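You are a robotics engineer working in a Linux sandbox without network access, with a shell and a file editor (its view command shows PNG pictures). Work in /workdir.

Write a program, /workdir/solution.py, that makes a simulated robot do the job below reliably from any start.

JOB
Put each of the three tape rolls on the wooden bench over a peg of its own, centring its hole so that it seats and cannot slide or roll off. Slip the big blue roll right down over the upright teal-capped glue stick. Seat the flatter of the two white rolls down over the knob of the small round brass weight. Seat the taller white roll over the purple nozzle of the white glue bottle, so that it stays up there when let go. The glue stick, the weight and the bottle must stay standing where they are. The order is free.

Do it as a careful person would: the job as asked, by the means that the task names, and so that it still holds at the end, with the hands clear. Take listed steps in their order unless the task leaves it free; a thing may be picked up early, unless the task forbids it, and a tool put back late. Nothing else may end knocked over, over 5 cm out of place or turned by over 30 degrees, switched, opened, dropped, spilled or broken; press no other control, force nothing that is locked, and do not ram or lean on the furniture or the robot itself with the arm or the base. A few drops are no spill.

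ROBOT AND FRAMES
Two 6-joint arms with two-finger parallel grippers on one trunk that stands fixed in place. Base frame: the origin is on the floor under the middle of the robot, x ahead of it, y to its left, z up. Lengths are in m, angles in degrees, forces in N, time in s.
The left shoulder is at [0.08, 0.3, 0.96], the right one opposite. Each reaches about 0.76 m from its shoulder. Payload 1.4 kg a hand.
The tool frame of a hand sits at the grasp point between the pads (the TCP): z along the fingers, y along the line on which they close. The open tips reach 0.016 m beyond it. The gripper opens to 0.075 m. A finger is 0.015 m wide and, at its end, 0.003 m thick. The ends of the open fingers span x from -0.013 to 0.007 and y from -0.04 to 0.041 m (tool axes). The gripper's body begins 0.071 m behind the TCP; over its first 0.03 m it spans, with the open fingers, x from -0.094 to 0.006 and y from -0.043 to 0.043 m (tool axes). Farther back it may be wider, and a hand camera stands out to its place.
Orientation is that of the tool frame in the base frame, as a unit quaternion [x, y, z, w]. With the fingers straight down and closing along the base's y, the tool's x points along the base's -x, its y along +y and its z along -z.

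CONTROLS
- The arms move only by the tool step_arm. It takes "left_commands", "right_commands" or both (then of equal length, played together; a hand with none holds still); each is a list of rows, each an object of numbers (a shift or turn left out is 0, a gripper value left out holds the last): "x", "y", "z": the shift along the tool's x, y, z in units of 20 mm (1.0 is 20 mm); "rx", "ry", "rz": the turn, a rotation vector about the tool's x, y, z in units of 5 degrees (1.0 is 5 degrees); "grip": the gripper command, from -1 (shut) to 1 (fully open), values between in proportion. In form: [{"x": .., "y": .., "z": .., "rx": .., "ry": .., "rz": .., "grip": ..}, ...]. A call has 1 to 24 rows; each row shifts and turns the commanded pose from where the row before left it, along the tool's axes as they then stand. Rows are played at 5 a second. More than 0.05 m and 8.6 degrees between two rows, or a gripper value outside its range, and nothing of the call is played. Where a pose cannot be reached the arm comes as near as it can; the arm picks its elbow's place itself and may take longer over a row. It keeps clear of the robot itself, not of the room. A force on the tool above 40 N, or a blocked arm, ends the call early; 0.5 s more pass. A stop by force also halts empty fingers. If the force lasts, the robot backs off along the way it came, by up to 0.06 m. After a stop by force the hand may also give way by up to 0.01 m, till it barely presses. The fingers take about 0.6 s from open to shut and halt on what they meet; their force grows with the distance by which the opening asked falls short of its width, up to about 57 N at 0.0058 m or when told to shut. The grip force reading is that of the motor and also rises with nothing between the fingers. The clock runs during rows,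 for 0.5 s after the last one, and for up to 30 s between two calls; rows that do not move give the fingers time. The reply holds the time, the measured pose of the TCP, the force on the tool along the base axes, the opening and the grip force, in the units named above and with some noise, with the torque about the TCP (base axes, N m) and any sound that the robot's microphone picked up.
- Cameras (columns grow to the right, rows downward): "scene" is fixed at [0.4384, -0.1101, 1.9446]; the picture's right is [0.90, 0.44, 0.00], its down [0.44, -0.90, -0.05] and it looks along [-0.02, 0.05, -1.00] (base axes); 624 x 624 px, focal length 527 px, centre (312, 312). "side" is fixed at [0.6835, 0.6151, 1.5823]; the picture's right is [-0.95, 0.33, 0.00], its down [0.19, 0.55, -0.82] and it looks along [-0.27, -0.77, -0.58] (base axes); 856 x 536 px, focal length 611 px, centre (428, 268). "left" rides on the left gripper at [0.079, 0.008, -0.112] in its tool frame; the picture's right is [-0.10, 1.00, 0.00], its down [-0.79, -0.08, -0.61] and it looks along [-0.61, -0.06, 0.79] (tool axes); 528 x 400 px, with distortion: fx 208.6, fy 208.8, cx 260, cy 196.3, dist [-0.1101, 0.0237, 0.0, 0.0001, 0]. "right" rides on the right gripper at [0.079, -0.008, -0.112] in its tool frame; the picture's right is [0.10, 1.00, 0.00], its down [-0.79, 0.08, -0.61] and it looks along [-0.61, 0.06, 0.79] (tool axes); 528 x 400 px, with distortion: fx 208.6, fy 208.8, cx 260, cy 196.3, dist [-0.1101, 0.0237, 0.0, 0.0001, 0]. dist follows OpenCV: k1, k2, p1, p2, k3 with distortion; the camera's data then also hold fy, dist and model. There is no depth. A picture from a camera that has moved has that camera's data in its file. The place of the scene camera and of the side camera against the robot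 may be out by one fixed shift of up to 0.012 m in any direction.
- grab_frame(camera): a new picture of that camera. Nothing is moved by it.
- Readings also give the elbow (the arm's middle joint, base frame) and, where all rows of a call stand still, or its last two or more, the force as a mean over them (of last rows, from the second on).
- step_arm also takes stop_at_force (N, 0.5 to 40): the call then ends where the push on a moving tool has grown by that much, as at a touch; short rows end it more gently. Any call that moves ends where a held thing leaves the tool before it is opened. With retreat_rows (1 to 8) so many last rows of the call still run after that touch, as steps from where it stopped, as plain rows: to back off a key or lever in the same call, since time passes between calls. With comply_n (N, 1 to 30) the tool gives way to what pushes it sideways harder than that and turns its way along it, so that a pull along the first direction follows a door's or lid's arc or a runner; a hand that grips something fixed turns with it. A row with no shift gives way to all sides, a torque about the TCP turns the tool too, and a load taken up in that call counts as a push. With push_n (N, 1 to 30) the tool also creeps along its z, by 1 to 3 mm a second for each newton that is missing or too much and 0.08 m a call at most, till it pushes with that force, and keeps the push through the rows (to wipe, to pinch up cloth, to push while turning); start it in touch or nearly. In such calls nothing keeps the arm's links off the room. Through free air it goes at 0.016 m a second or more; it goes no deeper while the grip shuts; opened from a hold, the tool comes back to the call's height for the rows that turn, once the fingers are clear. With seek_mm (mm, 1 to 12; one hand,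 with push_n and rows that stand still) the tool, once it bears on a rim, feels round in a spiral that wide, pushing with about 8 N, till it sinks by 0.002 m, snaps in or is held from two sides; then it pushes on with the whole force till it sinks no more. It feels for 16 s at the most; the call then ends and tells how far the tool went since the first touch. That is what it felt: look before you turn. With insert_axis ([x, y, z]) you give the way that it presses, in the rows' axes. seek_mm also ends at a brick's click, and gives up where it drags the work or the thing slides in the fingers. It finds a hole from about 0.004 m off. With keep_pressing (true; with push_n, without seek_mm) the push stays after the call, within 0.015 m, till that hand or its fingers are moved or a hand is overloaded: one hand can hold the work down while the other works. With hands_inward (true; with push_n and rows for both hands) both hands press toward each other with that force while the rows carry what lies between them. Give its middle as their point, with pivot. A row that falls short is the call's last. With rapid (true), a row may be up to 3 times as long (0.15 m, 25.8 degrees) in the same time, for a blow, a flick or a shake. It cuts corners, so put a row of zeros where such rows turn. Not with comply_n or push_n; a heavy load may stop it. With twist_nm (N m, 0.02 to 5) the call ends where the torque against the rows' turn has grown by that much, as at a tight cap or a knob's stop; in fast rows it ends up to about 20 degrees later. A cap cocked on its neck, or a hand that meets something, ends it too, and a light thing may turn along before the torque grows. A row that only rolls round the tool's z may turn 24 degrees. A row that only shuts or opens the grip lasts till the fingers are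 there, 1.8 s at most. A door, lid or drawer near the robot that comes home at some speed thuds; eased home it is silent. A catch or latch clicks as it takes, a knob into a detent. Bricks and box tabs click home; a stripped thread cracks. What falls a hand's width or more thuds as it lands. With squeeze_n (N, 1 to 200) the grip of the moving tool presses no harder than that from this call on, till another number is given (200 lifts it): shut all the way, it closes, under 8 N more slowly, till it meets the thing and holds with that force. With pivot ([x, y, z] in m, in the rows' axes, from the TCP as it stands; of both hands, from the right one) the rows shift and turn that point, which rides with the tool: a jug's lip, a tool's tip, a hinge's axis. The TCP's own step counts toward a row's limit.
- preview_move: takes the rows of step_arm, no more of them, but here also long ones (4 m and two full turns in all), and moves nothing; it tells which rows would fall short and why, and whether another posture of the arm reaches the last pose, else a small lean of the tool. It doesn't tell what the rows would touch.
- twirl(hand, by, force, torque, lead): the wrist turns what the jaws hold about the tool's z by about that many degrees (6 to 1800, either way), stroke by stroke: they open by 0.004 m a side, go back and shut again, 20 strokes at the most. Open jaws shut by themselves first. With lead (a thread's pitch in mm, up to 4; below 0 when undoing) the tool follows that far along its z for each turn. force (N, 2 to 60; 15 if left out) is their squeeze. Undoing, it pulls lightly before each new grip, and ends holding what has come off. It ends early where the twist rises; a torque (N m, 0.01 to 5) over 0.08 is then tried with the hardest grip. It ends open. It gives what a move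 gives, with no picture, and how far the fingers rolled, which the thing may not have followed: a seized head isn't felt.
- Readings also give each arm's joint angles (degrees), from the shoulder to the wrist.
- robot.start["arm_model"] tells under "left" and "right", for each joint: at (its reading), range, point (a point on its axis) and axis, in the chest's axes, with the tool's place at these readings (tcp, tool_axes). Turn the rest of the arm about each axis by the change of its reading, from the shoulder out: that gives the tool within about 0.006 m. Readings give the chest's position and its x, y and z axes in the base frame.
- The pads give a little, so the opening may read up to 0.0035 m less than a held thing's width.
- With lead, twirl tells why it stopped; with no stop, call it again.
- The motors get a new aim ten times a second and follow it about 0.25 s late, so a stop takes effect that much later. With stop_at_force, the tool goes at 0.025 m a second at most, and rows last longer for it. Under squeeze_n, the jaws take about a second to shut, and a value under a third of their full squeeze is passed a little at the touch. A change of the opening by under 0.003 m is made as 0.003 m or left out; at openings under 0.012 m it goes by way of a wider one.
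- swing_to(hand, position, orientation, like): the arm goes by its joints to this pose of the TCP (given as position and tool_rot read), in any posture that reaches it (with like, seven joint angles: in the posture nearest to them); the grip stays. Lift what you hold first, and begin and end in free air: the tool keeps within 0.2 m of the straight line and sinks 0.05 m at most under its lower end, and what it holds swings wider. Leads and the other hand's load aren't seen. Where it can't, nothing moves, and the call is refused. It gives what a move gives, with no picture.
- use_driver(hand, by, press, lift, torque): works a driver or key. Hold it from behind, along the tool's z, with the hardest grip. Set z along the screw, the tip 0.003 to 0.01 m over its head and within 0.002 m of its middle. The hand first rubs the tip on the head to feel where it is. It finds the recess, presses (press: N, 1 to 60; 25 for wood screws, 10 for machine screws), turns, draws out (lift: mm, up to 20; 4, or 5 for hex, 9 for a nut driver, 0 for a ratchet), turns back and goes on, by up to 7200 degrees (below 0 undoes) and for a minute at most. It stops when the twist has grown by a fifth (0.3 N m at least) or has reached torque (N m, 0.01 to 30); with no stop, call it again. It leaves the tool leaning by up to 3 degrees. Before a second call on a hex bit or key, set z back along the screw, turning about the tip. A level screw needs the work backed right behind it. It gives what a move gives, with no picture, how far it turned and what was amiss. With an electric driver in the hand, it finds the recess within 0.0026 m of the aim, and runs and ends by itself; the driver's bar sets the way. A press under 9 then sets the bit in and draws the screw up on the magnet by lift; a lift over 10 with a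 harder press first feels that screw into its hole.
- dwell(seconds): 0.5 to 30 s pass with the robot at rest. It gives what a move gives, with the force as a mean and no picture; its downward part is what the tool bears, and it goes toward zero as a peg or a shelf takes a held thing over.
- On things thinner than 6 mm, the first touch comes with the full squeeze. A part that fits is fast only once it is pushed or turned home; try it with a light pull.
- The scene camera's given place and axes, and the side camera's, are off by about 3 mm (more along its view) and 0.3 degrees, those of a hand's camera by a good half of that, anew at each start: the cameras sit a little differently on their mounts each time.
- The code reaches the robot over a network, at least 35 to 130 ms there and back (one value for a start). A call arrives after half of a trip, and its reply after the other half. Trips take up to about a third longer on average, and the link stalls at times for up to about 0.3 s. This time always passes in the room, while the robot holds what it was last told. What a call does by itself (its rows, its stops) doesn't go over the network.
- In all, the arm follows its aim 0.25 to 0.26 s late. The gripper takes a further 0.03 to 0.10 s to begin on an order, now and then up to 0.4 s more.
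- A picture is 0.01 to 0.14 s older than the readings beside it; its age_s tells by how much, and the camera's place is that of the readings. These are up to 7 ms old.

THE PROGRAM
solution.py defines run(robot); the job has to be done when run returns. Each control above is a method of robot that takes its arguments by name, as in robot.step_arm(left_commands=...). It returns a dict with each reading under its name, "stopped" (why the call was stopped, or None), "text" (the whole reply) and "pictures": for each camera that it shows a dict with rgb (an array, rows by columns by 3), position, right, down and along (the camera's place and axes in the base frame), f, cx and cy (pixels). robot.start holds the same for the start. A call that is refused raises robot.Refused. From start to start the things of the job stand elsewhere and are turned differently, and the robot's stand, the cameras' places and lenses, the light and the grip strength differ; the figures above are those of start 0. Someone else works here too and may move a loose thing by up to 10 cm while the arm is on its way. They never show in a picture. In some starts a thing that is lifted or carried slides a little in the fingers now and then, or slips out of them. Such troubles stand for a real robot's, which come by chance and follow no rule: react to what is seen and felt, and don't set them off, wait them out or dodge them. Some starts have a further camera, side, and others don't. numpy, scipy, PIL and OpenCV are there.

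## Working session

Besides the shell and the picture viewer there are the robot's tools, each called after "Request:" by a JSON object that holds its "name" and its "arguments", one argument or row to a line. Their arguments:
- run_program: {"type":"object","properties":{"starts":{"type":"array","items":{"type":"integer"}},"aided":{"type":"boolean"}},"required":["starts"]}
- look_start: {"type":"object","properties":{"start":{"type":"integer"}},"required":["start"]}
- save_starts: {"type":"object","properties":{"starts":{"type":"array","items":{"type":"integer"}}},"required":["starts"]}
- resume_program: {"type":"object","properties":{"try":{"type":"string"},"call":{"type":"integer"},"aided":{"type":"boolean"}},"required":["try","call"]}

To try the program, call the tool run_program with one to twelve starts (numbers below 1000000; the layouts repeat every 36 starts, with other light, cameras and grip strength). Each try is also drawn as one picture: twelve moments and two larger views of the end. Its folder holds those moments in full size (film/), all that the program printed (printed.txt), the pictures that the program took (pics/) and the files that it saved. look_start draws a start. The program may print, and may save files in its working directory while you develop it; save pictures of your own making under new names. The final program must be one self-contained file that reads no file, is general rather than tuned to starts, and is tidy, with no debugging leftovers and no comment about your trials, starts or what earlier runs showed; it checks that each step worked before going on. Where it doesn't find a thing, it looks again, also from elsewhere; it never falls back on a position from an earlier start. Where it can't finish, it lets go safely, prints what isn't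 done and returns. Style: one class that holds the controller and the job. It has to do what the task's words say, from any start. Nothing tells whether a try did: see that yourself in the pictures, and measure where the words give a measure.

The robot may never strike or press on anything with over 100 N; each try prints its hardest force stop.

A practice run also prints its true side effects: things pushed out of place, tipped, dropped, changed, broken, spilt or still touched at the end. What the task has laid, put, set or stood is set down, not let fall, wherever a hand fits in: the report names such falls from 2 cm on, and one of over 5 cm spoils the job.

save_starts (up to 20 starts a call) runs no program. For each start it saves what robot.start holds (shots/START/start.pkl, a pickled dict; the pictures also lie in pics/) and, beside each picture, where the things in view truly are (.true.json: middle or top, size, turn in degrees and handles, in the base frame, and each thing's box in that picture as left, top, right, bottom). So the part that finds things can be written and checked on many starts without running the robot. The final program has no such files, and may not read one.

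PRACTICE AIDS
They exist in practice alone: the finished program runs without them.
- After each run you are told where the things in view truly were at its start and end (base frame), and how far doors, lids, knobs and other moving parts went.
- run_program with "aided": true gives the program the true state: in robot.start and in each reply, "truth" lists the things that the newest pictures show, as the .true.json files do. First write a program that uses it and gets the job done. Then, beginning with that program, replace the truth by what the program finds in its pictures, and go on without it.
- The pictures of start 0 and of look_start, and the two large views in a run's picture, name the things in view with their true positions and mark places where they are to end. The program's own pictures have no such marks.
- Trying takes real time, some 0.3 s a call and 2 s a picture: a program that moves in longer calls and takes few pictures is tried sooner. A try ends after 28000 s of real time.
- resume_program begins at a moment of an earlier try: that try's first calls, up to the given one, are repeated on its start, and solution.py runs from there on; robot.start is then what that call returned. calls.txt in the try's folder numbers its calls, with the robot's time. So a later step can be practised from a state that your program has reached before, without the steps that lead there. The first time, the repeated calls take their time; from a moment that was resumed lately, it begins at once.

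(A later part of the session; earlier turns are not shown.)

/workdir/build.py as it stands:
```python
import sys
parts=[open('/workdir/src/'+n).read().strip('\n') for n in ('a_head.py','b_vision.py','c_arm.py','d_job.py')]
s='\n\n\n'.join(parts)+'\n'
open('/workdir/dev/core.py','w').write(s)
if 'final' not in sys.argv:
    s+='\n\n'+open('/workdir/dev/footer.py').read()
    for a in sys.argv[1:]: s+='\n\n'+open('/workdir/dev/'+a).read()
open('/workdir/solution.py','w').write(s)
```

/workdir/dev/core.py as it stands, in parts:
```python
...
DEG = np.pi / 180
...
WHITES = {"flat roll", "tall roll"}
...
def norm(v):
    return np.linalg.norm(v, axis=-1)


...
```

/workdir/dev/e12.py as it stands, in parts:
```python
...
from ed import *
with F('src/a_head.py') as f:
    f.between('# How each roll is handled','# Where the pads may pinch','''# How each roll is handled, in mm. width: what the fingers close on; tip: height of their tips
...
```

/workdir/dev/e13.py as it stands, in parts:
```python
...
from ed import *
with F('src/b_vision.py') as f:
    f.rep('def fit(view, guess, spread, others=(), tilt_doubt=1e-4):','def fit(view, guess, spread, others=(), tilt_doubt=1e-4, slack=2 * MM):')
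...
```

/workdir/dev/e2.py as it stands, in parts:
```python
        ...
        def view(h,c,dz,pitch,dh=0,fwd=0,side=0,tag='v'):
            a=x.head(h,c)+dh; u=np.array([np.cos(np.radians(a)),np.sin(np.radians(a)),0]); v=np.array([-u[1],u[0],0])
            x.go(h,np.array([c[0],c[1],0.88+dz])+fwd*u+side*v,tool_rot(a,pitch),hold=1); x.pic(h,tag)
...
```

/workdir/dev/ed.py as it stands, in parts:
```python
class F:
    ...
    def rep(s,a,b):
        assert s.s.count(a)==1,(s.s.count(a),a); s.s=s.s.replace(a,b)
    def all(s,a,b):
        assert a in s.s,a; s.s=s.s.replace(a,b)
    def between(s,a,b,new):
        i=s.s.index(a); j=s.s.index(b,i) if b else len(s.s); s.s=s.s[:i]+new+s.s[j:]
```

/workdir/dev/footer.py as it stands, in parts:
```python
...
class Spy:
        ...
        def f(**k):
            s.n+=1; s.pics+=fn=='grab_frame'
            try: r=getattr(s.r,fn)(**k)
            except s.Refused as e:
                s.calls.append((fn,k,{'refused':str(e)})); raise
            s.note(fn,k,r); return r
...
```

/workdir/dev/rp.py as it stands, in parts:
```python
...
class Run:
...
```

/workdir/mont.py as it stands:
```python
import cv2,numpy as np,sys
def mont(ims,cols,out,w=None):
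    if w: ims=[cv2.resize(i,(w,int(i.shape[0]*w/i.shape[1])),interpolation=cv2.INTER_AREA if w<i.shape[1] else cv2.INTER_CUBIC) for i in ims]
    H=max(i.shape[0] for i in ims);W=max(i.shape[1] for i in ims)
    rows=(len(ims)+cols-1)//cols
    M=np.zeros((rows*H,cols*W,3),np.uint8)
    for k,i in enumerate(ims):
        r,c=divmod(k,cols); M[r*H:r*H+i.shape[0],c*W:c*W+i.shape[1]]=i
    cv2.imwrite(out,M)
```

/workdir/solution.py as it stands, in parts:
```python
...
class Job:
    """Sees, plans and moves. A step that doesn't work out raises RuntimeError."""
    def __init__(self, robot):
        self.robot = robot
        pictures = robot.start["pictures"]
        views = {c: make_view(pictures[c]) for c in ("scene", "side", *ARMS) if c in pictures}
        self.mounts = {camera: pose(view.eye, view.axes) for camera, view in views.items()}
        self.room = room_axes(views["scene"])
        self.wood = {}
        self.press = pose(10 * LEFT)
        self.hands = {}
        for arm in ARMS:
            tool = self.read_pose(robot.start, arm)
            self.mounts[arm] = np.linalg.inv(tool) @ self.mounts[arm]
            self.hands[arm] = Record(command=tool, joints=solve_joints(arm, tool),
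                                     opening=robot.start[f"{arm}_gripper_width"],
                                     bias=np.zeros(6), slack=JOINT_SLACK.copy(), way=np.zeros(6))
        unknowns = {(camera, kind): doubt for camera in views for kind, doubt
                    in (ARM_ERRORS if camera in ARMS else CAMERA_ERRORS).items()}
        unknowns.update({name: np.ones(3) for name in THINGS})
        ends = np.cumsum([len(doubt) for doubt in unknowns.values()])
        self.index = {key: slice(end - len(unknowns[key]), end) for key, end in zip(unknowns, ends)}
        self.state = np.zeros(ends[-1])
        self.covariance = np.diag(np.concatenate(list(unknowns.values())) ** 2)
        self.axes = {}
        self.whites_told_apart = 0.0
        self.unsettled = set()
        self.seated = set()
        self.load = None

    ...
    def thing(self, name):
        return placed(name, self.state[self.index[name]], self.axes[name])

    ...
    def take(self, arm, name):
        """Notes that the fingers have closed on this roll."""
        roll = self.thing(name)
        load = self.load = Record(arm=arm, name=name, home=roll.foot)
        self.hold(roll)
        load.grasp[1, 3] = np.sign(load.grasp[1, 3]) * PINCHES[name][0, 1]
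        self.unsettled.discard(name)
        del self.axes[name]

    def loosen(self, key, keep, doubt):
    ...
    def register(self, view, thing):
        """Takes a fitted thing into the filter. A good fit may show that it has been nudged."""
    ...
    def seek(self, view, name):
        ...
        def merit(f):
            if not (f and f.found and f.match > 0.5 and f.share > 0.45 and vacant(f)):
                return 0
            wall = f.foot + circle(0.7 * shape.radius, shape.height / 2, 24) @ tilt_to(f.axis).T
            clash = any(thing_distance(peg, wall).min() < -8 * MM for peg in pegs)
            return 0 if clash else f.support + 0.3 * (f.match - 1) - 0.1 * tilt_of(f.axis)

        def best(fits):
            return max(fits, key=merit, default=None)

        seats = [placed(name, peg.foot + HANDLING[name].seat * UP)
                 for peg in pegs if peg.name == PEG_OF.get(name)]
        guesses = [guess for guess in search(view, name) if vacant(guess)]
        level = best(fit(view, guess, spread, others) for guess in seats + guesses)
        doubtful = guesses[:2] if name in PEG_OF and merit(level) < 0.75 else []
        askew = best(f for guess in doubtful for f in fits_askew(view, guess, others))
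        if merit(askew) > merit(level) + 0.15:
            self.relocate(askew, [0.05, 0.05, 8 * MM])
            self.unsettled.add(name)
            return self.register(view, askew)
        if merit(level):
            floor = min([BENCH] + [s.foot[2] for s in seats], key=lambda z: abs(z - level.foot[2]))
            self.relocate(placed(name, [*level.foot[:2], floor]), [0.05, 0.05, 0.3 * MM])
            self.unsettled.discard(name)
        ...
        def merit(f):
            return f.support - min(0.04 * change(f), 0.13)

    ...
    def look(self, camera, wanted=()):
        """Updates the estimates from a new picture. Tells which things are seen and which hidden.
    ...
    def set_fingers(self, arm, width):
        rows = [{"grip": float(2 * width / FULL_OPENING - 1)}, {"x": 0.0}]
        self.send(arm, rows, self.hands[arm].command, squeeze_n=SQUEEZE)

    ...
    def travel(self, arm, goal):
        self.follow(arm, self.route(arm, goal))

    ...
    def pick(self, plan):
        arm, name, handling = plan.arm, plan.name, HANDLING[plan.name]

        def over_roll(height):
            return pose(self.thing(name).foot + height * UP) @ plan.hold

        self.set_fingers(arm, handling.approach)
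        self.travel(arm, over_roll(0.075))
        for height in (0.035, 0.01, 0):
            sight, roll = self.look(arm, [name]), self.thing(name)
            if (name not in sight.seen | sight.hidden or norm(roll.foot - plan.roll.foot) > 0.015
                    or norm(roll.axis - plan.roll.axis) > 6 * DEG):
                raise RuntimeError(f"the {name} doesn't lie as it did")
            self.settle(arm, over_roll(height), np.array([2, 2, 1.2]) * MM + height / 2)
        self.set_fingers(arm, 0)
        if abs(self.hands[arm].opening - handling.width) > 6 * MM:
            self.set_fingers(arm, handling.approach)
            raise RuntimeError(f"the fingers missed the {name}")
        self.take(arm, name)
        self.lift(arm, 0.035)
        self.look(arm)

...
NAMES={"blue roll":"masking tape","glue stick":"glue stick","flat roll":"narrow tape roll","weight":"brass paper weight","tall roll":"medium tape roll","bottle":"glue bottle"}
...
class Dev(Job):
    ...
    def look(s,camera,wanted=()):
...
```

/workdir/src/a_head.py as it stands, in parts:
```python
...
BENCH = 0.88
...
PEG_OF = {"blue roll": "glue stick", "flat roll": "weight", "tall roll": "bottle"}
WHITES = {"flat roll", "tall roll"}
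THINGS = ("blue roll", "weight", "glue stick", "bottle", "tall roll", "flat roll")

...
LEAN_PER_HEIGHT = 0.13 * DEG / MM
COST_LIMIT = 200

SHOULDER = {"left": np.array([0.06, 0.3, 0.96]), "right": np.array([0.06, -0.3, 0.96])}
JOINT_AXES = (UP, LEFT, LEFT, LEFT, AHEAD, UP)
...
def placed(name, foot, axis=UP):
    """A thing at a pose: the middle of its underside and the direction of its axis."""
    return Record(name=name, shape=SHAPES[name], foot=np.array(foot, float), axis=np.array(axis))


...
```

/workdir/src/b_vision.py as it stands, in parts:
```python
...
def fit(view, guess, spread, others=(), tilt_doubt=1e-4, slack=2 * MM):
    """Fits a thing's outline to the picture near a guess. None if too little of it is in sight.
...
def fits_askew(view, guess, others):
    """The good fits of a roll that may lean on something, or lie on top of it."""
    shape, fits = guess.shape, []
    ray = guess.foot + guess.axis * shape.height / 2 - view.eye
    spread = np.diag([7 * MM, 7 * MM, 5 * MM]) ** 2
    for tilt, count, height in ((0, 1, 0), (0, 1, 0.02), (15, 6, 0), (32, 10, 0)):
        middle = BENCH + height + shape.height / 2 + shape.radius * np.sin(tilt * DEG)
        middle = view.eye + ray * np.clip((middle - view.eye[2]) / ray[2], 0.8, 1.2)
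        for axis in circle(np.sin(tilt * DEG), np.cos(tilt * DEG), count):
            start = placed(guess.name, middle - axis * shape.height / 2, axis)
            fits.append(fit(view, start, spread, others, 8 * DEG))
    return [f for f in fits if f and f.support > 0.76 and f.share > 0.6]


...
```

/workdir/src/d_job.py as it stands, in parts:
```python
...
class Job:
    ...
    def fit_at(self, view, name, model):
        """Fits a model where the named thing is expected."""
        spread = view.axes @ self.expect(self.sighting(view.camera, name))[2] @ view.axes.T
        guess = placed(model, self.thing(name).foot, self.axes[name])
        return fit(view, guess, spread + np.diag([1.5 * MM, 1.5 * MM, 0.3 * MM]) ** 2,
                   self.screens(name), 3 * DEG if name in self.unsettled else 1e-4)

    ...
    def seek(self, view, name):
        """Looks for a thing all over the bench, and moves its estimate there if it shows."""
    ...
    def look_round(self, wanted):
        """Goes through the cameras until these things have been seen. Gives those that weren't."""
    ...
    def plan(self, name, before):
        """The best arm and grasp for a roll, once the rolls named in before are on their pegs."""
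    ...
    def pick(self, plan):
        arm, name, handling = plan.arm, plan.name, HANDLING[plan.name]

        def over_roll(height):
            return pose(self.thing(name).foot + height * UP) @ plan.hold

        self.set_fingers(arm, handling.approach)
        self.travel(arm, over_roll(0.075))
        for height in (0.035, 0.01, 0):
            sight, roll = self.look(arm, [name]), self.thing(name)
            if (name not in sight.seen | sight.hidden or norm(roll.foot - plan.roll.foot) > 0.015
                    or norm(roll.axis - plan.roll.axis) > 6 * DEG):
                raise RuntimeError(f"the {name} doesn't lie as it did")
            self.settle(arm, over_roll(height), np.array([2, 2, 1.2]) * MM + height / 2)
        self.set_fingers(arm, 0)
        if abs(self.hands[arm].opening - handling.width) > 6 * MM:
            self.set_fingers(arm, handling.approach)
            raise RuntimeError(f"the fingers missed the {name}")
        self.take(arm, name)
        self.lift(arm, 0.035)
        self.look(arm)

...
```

```bash
cd /workdir && export OMP_NUM_THREADS=1 && cp -r src src_v4 && cat > dev/w2.py <<'E'
import sys; sys.path+=['/workdir/dev']
from rp import *
for d in sorted(sum([glob.glob('/workdir/runs/%s_*'%a) for a in sys.argv[1:]],[])):
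    r=Run(os.path.basename(d))
    ns=sorted(r.snaps)[:9]
    print(os.path.basename(d),' '.join('%d%s:%.2f%s'%(n,r.snaps[n][0][:2],r.snaps[m][2]['whites_told_apart'],'' if WHITES<=set(r.snaps[m][2]['axes']) else '?') for n,m in zip(ns,ns[1:])))
E
python3 dev/w2.py 017 019 020; cat dev/replay.py | head -50; cat dev/rs.py | head -40; cat dev/t13.py
```

```text
017_start37 1sc:0.00 6le:0.16 7ri:0.27 8sc:0.38 11ri:0.49 13ri:1.06 15ri:1.06? 19ri:1.06?
017_start39 1sc:0.00 6le:0.15 7ri:0.36 8sc:0.40 11ri:0.79 13ri:0.79 15ri:0.79? 19ri:0.79?
017_start40 1sc:0.00 6le:0.09 7ri:0.25 8sc:0.31 12le:0.59 14le:1.73 16le:1.73? 23le:1.73?
017_start41 1sc:0.00 6le:0.20 7ri:0.54 8sc:0.60 11le:0.60 13le:0.60 15le:0.60 19le:0.60
017_start42 1sc:0.00 6le:0.07 7ri:0.17 8sc:0.16 11ri:0.50 13ri:1.45 15ri:1.45? 20ri:1.45?
017_start43 1sc:0.00 6le:0.13 7ri:0.34 8sc:0.33 11ri:0.92 13ri:0.92 15ri:0.92? 19ri:0.92?
017_start45 1sc:0.00 6le:0.20 7ri:0.32 8sc:0.35 11le:0.99 13le:0.99 15le:0.99 21le:0.99
017_start46 1sc:0.00 6le:0.08 7ri:0.18 8sc:0.16 11le:0.97 13le:0.97 15le:0.97 19le:0.97
017_start47 1sc:0.00 6le:0.14 7ri:0.32 8sc:0.36 11le:0.36 13le:0.36 15le:0.36 19le:0.65
017_start48 1sc:0.00 6le:0.13 7ri:0.26 8sc:0.25 11le:0.25 13le:0.25 15le:0.25 19le:0.75
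017_start49 1sc:0.00 6le:0.19 7ri:0.36 8sc:0.38 11le:0.38 13le:0.38 15le:0.38 19le:0.38
017_start8 1sc:0.00 6le:0.23 7ri:0.33 8sc:0.33 9si:0.52 12ri:1.02 14ri:1.02 16ri:1.02?
019_start14 1sc:0.00 6le:0.13 7ri:0.30 8sc:0.38 11le:0.96 13le:0.96 15le:0.96 19le:0.96
019_start15 1sc:0.00 6le:0.13 7ri:0.25 8sc:0.27 11le:0.74 13le:0.74 15le:0.74 21sc:0.74
019_start16 1sc:0.00 6le:0.10 7ri:0.22 8sc:0.27 11le:0.27 13le:0.27 15le:0.27 19le:0.27
019_start17 1sc:0.00 6le:0.28 7ri:0.47 8sc:0.57 11ri:0.85 13ri:0.85 15ri:0.85? 19ri:0.85?
019_start18 1sc:0.00 6le:0.15 7ri:0.33 8sc:0.35 11le:0.35 13le:0.77 15le:0.77 19le:0.77
019_start19 1sc:0.00 6le:0.21 7ri:0.49 8sc:0.52 11le:1.07 13le:1.07 15le:1.07 19le:1.07
019_start20 1sc:0.00 6le:0.12 7ri:0.28 8sc:0.31 11ri:0.46 13ri:0.92 15ri:0.92? 19ri:0.92?
019_start21 1sc:0.00 6le:0.16 7ri:0.27 8sc:0.34 11le:0.34 13le:0.34 15le:0.34 20le:0.34
019_start22 1sc:0.00 6le:0.09 7ri:0.13 8sc:0.22 11ri:0.50 13ri:1.67 15ri:1.67? 19ri:1.67?
019_start23 1sc:0.00 6le:0.12 7ri:0.25 8sc:0.31 11ri:0.92 13ri:0.92 15ri:0.92? 19ri:0.92?
019_start24 1sc:0.00 6le:0.15 7ri:0.27 8sc:0.29 11le:0.85 13le:0.85 15le:0.85? 19le:0.85?
019_start25 1sc:0.00 6le:0.13 7ri:0.26 8sc:0.35 11le:0.35 13le:0.35 15le:0.35 19le:0.35
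020_start116 1sc:0.00 6le:0.00 7ri:0.00 8sc:0.00 12le:0.00 14le:0.00 16le:0.00 20le:0.00
020_start50 1sc:0.00 6le:0.16 7ri:0.33 8sc:0.38 11ri:0.94 13ri:0.94 15ri:0.94? 19ri:0.94?
020_start51 1sc:0.00 6le:0.16 7ri:0.31 8sc:0.36 11le:1.13 13le:1.13 15le:1.13 21le:1.13
020_start52 1sc:0.00 6le:0.12 7ri:0.28 8sc:0.27 11le:0.27 13le:0.27 15le:0.27 21le:0.27
020_start53 1sc:0.00 6le:0.05 7ri:0.19 8sc:0.20 11ri:0.43 13ri:1.30 15ri:1.30? 19ri:1.30?
020_start54 1sc:0.00 6le:0.19 7ri:0.34 8sc:0.35 11le:0.35 13le:0.35 15le:0.35 19le:0.35
020_start55 1sc:0.00 6le:0.23 7ri:0.49 8sc:0.52 11le:1.11 13le:1.11 15le:1.11 20le:1.11
020_start56 1sc:0.00 6le:0.09 7ri:0.27 8sc:0.27 11ri:0.43 13ri:0.97 15ri:0.97? 19ri:0.97?
020_start57 1sc:0.00 6le:0.16 7ri:0.30 8sc:0.35 11le:0.35 13le:0.35 15le:0.35 19le:0.35
020_start58 1sc:0.00 6le:0.12 7ri:0.17 8sc:0.27 11ri:0.94 13ri:0.94 15ri:0.94? 19ri:0.94?
020_start59 1sc:0.00 6le:0.13 7ri:0.26 8sc:0.35 11ri:0.44 13ri:0.87 15ri:0.87? 19ri:0.87?
020_start60 1sc:0.00 6le:0.10 7ri:0.21 8sc:0.23 11le:0.92 13le:0.92 15le:0.92? 19le:0.92?
# replay.py prefix... : runs the present perception over recorded runs
import sys; sys.path+=['/workdir/dev']
from rp import *
import multiprocessing as mp
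def replay(name,upto=None):
    r=Run(name); j=Dev(Spy(r)); out=[]; LOG.clear()
    for n in range(1,len(r.calls)):
        fn,k,c=r.calls[n]; r.i=n-1; j.robot.n=n-1
        if 'refused' in c: continue
        if fn=='grab_frame':
            cam,w,_=r.snaps[n]; j.seen=seen=j.look(cam,w).seen; Dev.snaps.clear()
            if n==upto: return j
            T=j.robot.truth; ts=j.things()+([j.carried()] if j.load else [])
            err={t.name:(t.foot+t.axis*t.shape.height/2-T[NAMES[t.name]]['centre'])*1e3 for t in ts if NAMES[t.name] in T}
            fits={}
            for g,f in FITS:
                if f and f.support>fits.get(g.name,(0,))[0]: fits[g.name]=(f.support,f.match,f.share)
            out.append(dict(run=name,n=n,cam=cam,seen=seen,err=err,fits=fits,load=j.load and j.load.name,arm=j.load and j.load.arm,chi=[float(x) for x in j.chi],seated=set(j.seated),pos={t.name:t.foot for t in ts},eye=j.view.eye,tilt={t.name:(tilt_of(t.axis)/DEG,T.get(NAMES[t.name],{}).get('tilt')) for t in ts}))
            continue
        j.robot.note(fn,k,c); arm='left' if 'left_commands' in k else 'right'; row=k[arm+'_commands'][0]
        later=[m for m in r.snaps if m>n]; nl=r.snaps[min(later)][2]['load'] if later else None
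        if 'grip' in row and row['grip']>-1 and j.load:
            t=j.carried(); on=norm((t.foot-j.thing(PEG_OF[t.name]).foot)[:2])<.03
            j.set_fingers=j.lift=lambda *a:None; j.let_go(BENCH+HANDLING[t.name].seat*on,0); del j.set_fingers,j.lift
        j.note_pose(arm,j.read_pose(c,arm)); j.hands[arm].opening=c[arm+'_gripper_width']
        if j.load and j.load.arm==arm and j.hands[arm].opening<HANDLING[j.load.name].width-.01: j.load=None
        if row.get('grip')==-1 and nl: j.take(arm,nl.name)
    open(r.dir+'/replay.txt','w').write('\n'.join(LOG)+'\n')
    return out
if __name__=='__main__':
    cv2.setNumThreads(1)
    names=[os.path.basename(d) for a in sys.argv[1:] for d in sorted(glob.glob('/workdir/runs/'+a+'*'))]
    with mp.Pool(2) as p: R=sum(p.map(replay,names,1),[])
    pickle.dump(R,open('/workdir/dev/replay.pkl','wb'))
import sys; sys.path+=['/workdir/dev']
from rp import *
R=pickle.load(open('/workdir/dev/replay.pkl','rb')); tag=lambda x:x['run'].replace('_start','_')+'#%d'%x['n']
for roll,peg in PEG_OF.items():
    L=[x for x in R if x['load']==roll and x['cam']==x['arm']]
    s=np.array([x['fits'].get(roll,(0,))[0] for x in L]); print(roll,len(L),'support pct',np.percentile(s,[0,5,25,50])*100,'unseen',[tag(x) for x in L if roll not in x['seen']][:8])
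    N=[x for x in L if peg in x['err'] and roll in x['err'] and norm((x['pos'][roll]-x['pos'][peg])[:2])<.03]
    if not N: continue
    E=[]
    for x in N:
        a=unit((x['pos'][peg]-x['eye'])*[1,1,0]); e=x['err'][roll]-x['err'][peg]; E.append([e@a,e@np.cross(UP,a),e[2],x['tilt'][roll][0]-x['tilt'][roll][1]])
    E=np.array(E); print('   rel err',np.median(E,0),E.std(0),'worst',[(tag(N[i]),E[i,k].round(1).item()) for k,i in enumerate(np.abs(E).argmax(0))],'peg unseen',[tag(x) for x in N if peg not in x['seen']][:8])
print('missed:',' '.join('%s:%s%s:%.2f/%.1f'%(tag(x),x['cam'][:2],n[:4],*f[:2]) for x in R for n,f in x['fits'].items() if n in x['pos'] and n not in x['seen'] and f[2]>.6 and n!=x['load'] and not (x['run']=='010_start5' and n=='glue stick'))[:1500].replace('0.','.'))
print('chi:',' '.join('%s:%s%d'%(tag(x),x['cam'][:2],max(x['chi'])) for x in R if x['chi'] and max(x['chi'])>25)[:1500],len(R))
print('big err:',' '.join(sorted({'%s:%s'%(x['run'].replace('_start','_'),n[:4]) for x in R for n,e in x['err'].items() if norm(e)>20})))
import sys,pickle,json,time; sys.path+=['.']
from solution import *
class R: Refused=KeyError
for s in (map(int,sys.argv[1:]) if sys.argv[1:] else range(36)):
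    r=R(); r.start=pickle.load(open(f'shots/{s}/start.pkl','rb'))
    t={x['name']:np.array(x['centre']) for x in json.load(open(f'shots/{s}/pics/000_scene.true.json'))['things']}
    j=Job(r)
    for n in THINGS: j.relocate(placed(n,[*t[NAMES[n]][:2],BENCH]),[.001]*3)
    j.press=pose(np.r_[t['light pad'][:2]+[.21,-.6],BENCH])
    todo=list(PEG_OF); o=[]; t0=time.time()
    while todo:
        p=j.choose(todo)
        if p is None: o.append('NONE '+str([(n,j.plan(n,()).cost) for n in todo])); break
        todo.remove(p.name); n=p.name; hd=np.arctan2(-p.hold[0,1],p.hold[1,1])
        j.load=Record(arm=p.arm,name=n,grasp=swivel(UP,-hd)@p.hold); foot=j.thing(n).foot; del j.axes[n]
        def mg(T,op):
            q,g=j.gaps(p.arm,T,op,j.things()); g[3:5,0]=1
            if n!='blue roll': g[3:5,2+[x.name for x in j.things()].index(PEG_OF[n])]+=.02
            return '%.0f'%(g.min()*1e3),q
        g1,_=mg(pose(foot)@p.hold,HANDLING[n].approach)
        try: j.plan_seat(); seat=pose(-j.thing(PEG_OF[n]).foot)@j.over_seat(j.load.lowest)
        except RuntimeError as e: o.append(str(e)); break
        T=pose(j.thing(PEG_OF[n]).foot)@seat@j.load.grasp; g2,q=mg(T,HANDLING[n].release)
        o.append('%s %s c%.0f p%.0f l%.0f o%.0f e%.0f g%s/%s d%.0f'%(n[0],p.arm[0].upper(),p.cost,np.arccos(-p.hold[2,2])/DEG,tilt_of(seat[:3,2])/DEG,norm(seat[:2,3])*1e3,q[2]/DEG,g1,g2,j.load.lowest*1e3))
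        j.relocate(placed(n,j.thing(PEG_OF[n]).foot+seat[:3,3]),[.001]*3); j.load=None
    print(s,' | '.join(o).replace(' l0','').replace(' o0','').replace(' d0',''),'%.0fs'%(time.time()-t0),flush=True)
```

```bash
cd /workdir && export OMP_NUM_THREADS=1 && cat > dev/e15.py <<'E'
import sys; sys.path+=['/workdir/dev']
from ed import *
with F('src/d_job.py') as f:
    f.between('''        names, lying = sorted(WHITES)''','''    def seek(self''','''        astir = self.unsettled | self.seated | ({self.load.name} if self.load else set())
        if self.whites_told_apart > 0.6 or WHITES & astir:
            return
        for name in (name for name in TWIN if name in self.axes):
            fits = [self.fit_at(view, name, model) for model in (name, TWIN[name])]
            if all(fits) and any(f.found for f in fits):
                ray = view.eye - fits[0].foot
                difference = 0.012 * norm(ray[:2]) * view.focal[0] / norm(ray) ** 2
                lead = fits[0].support - fits[1].support
                self.whites_told_apart += lead * min(difference / 8, 1)
        if self.whites_told_apart < 0:
            self.whites_told_apart *= -1
            self.index, self.axes = ({TWIN.get(key, key): value for key, value in table.items()}
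                                     for table in (self.index, self.axes))

''')
E
cat dev/ed.py
```

```text
class F:
    def __init__(s,p): s.p='/workdir/'+p; s.s=open(s.p).read()
    def __enter__(s): return s
    def __exit__(s,t,*a):
        if t is None: open(s.p,'w').write(s.s)
    def rep(s,a,b):
        assert s.s.count(a)==1,(s.s.count(a),a); s.s=s.s.replace(a,b)
    def all(s,a,b):
        assert a in s.s,a; s.s=s.s.replace(a,b)
    def between(s,a,b,new):
        i=s.s.index(a); j=s.s.index(b,i) if b else len(s.s); s.s=s.s[:i]+new+s.s[j:]
```

```bash
cd /workdir && export OMP_NUM_THREADS=1 && cat >> dev/e15.py <<'E'
    f.rep('if self.whites_told_apart > 0.6 or','if self.whites_told_apart > SURE or')
    f.rep('''        level = best(fit(view, guess, spread, others) for guess in seats + guesses)
        doubtful = guesses[:2] if name in PEG_OF and merit(level) < 0.75 else []
''','''        models = TWIN if name in WHITES and self.whites_told_apart < SURE else [name]
        level = best(fit(view, placed(model, guess.foot), spread, others)
                     for model, guess in product(models, seats + guesses))
        doubtful = guesses[:2] if name in self.handled and merit(level) < 0.75 else []
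''')
    f.rep('''            self.unsettled.discard(name)
            return self.register(view, level)''','''            self.unsettled.discard(name)
            level.name = name
            return self.register(view, level)''')
    f.rep('''        self.unsettled = set()
''','''        self.handled = set()
        self.unsettled = set()
''')
    f.rep('''        self.set_fingers(arm, handling.approach)
        self.travel(arm, over_roll(0.075))''','''        self.handled.add(name)
        self.set_fingers(arm, handling.approach)
        self.travel(arm, over_roll(0.075))''')
with F('src/a_head.py') as f:
    f.rep('''WHITES = {"flat roll", "tall roll"}
''','''TWIN = {"flat roll": "tall roll", "tall roll": "flat roll"}
WHITES = set(TWIN)
''')
    f.rep('''COST_LIMIT = 200
''','''COST_LIMIT = 200
SURE = 0.6
''')
with F('src/b_vision.py') as f:
    f.rep('''    return [f for f in fits if f and f.support > 0.76 and f.share > 0.6]''','''    return [f for f in fits if f and f.support > 0.76 and f.share > 0.6
            and f.foot[2] - shape.radius * norm(f.axis[:2]) > BENCH - 0.02]''')
E
python3 dev/e15.py && python3 build.py && cat > dev/w3.py <<'E'
# first looks on the saved starts: are all things found, and are the whites named rightly?
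import sys,pickle,json,time,glob,os; sys.path+=['/workdir']
from solution import *
import multiprocessing as mp
class R:
    Refused=KeyError
    def grab_frame(s,camera): return s.start
def one(s):
    r=R(); r.start=pickle.load(open(f'/workdir/shots/{s}/start.pkl','rb'))
    t={x['name']:np.array(x['centre']) for x in json.load(open(f'/workdir/shots/{s}/pics/000_scene.true.json'))['things']}
    j=Job(r); o=[]
    for c in ('scene','scene','side'):
        j.look(c)
        bad=[n[:4]+('?' if n not in j.axes else '%.0f'%(1e3*norm(j.thing(n).foot-[*t[NAMES[n]][:2],BENCH]))) for n in THINGS if NAMES[n] in t and (n not in j.axes or norm(j.thing(n).foot-[*t[NAMES[n]][:2],BENCH])>.03)]
        o.append('%.2f%s'%(j.whites_told_apart,bad or ''))
    return '%s: %s'%(s,' '.join(o))
if __name__=='__main__':
    cv2.setNumThreads(1)
    with mp.Pool(2) as p: print(' | '.join(p.map(one,sorted(int(x) for x in os.listdir('/workdir/shots')))).replace("'",''))
E
python3 dev/w3.py; python3 dev/replay.py 020_start116 && head -12 runs/020_start116/replay.txt
```

```text
0: 0.00[tall116, flat117] 0.00[tall116, flat118] 0.20 | 1: 0.00 0.01[tall205, flat206] 0.13 | 2: 0.00[tall100, flat109] 0.00 0.22 | 3: 0.00 0.06 0.10 | 4: 0.00 0.01[tall243, flat237] 0.16 | 5: 0.00 0.06 0.22 | 6: 0.00 0.02[tall118, flat106] 0.26 | 7: 0.00 0.01 0.14 | 8: 0.00 0.00 0.19 | 9: 0.00[tall196, flat200] 0.03 0.24 | 10: 0.00[tall190, flat173] 0.01 0.11 | 11: 0.00 0.04 0.20 | 12: 0.00 0.08 0.26 | 13: 0.00 0.04 0.12 | 14: 0.00 0.07 0.25 | 15: 0.00[tall177, flat185] 0.01 0.20 | 16: 0.00 0.05 0.21 | 17: 0.00 0.09 0.35 | 18: 0.00 0.03 0.17 | 19: 0.00[weig?] 0.04[weig?] 0.19 | 20: 0.00 0.03 0.13 | 21: 0.00 0.07 0.12 | 22: 0.00 0.08 0.19 | 23: 0.00 0.06 0.25 | 24: 0.00[tall165, flat155] 0.02 0.12 | 25: 0.00 0.08 0.16 |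 26: 0.00 0.08 0.31 | 27: 0.00 0.08 0.19 | 28: 0.00[tall241, flat243] 0.01 0.11 | 29: 0.00 0.04 0.21 | 30: 0.00 0.08 0.21 | 31: 0.00 0.05 0.22 | 32: 0.00 0.05 0.18 | 33: 0.00 0.07 0.16 | 34: 0.00[weig?] 0.05 0.17 | 35: 0.00 0.10 0.18 | 36: 0.00 0.03 0.28 | 37: 0.00 0.12 0.26 | 38: 0.00[tall101, flat109] 0.00[tall101, flat110] 0.18 | 39: 0.00 0.02 0.14
#1 look scene blue:.90/1.0/1.0 weig:.90/.8/1.0 glue:.88/.9/1.0 bott:.98/1.0/1.0 chi 0,0,0,0,0,0
#6 look left flat:.88/1.0/1.0 tall:.91/.9/1.0 blue:.82/.9/1.0 !glue:.87/.0/.5 !weig:.65/.8/1.0 bott:.83/.6/1.0 chi 6,1,4,1,0,0
#7 look right flat:.88/1.0/1.0 tall:.91/1.0/1.0 bott:.81/.6/1.0 !glue:.95/.0/.4 blue:.67/1.0/1.0 chi 0,4,0,1,1,2
#8 look scene flat:1.00/1.0/1.0 tall:.92/1.0/1.0 weig:.87/.9/1.0 bott:1.00/1.0/1.0 glue:.91/.9/1.0 blue:.90/1.0/1.0 chi 0,5,1,0,0,0
#12 look left blue:.86/1.0/1.0 glue:.79/.9/1.0 chi 1,2,2,0
#14 look left blue:.93/1.0/1.0 glue:.76/.9/1.0 chi 1,3,1,0
#16 look left blue:.97/1.0/.9 glue:.66/.9/1.0 chi 1,12,1,0
#20 look left glue:.75/.9/1.0 blue:.91/1.0/.8 chi 1,1
      inhand [ 15.6 -45.6  12.3] pitch 51.2 side 0.3 tilt 2.5 rel [-47.  183.4  21.9] err [6.8 2.9 0.3] [8.3 3.6 0.4]
#21 look scene flat:1.00/1.0/1.0 tall:.92/1.0/1.0 weig:.85/.8/1.0 bott:.98/1.0/1.0 glue:.91/.9/1.0 chi 0,2,0,0,0
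#24 look left glue:.85/1.0/1.0 weig:.84/1.0/1.0 bott:.92/.9/1.0 blue:.97/1.0/.8 chi 1,0,2,2
      inhand [ 15.6 -45.6  12.3] pitch 51.2 side 0.3 tilt 24.7 rel [-97.6  32.7 127.8] err [ 7.4  2.4 -0.8] [8.2 3.9 0.5]
```

```bash
cd /workdir && export OMP_NUM_THREADS=1 && cat > dev/e16.py <<'E'
import sys; sys.path+=['/workdir/dev']
from ed import *
with F('src/d_job.py') as f:
    f.rep('''            sight, roll = self.look(arm, [name]), self.thing(name)
            if (name not in sight.seen | sight.hidden or norm(roll.foot - plan.roll.foot) > 0.015
                    or norm(roll.axis - plan.roll.axis) > 6 * DEG):
                raise RuntimeError(f"the {name} doesn't lie as it did")
''','''            sight = self.look(arm, [name])
            if self.look_round({name} - sight.seen - sight.hidden):
                raise RuntimeError(f"the {name} is not to be seen")
            roll, planned = self.thing(name), plan.roll
            if norm(roll.foot - planned.foot) > 0.015 or norm(roll.axis - planned.axis) > 6 * DEG:
                raise RuntimeError(f"the {name} doesn't lie as it did")
''')
E
python3 dev/e16.py && python3 build.py
```

```text
(no output)
```

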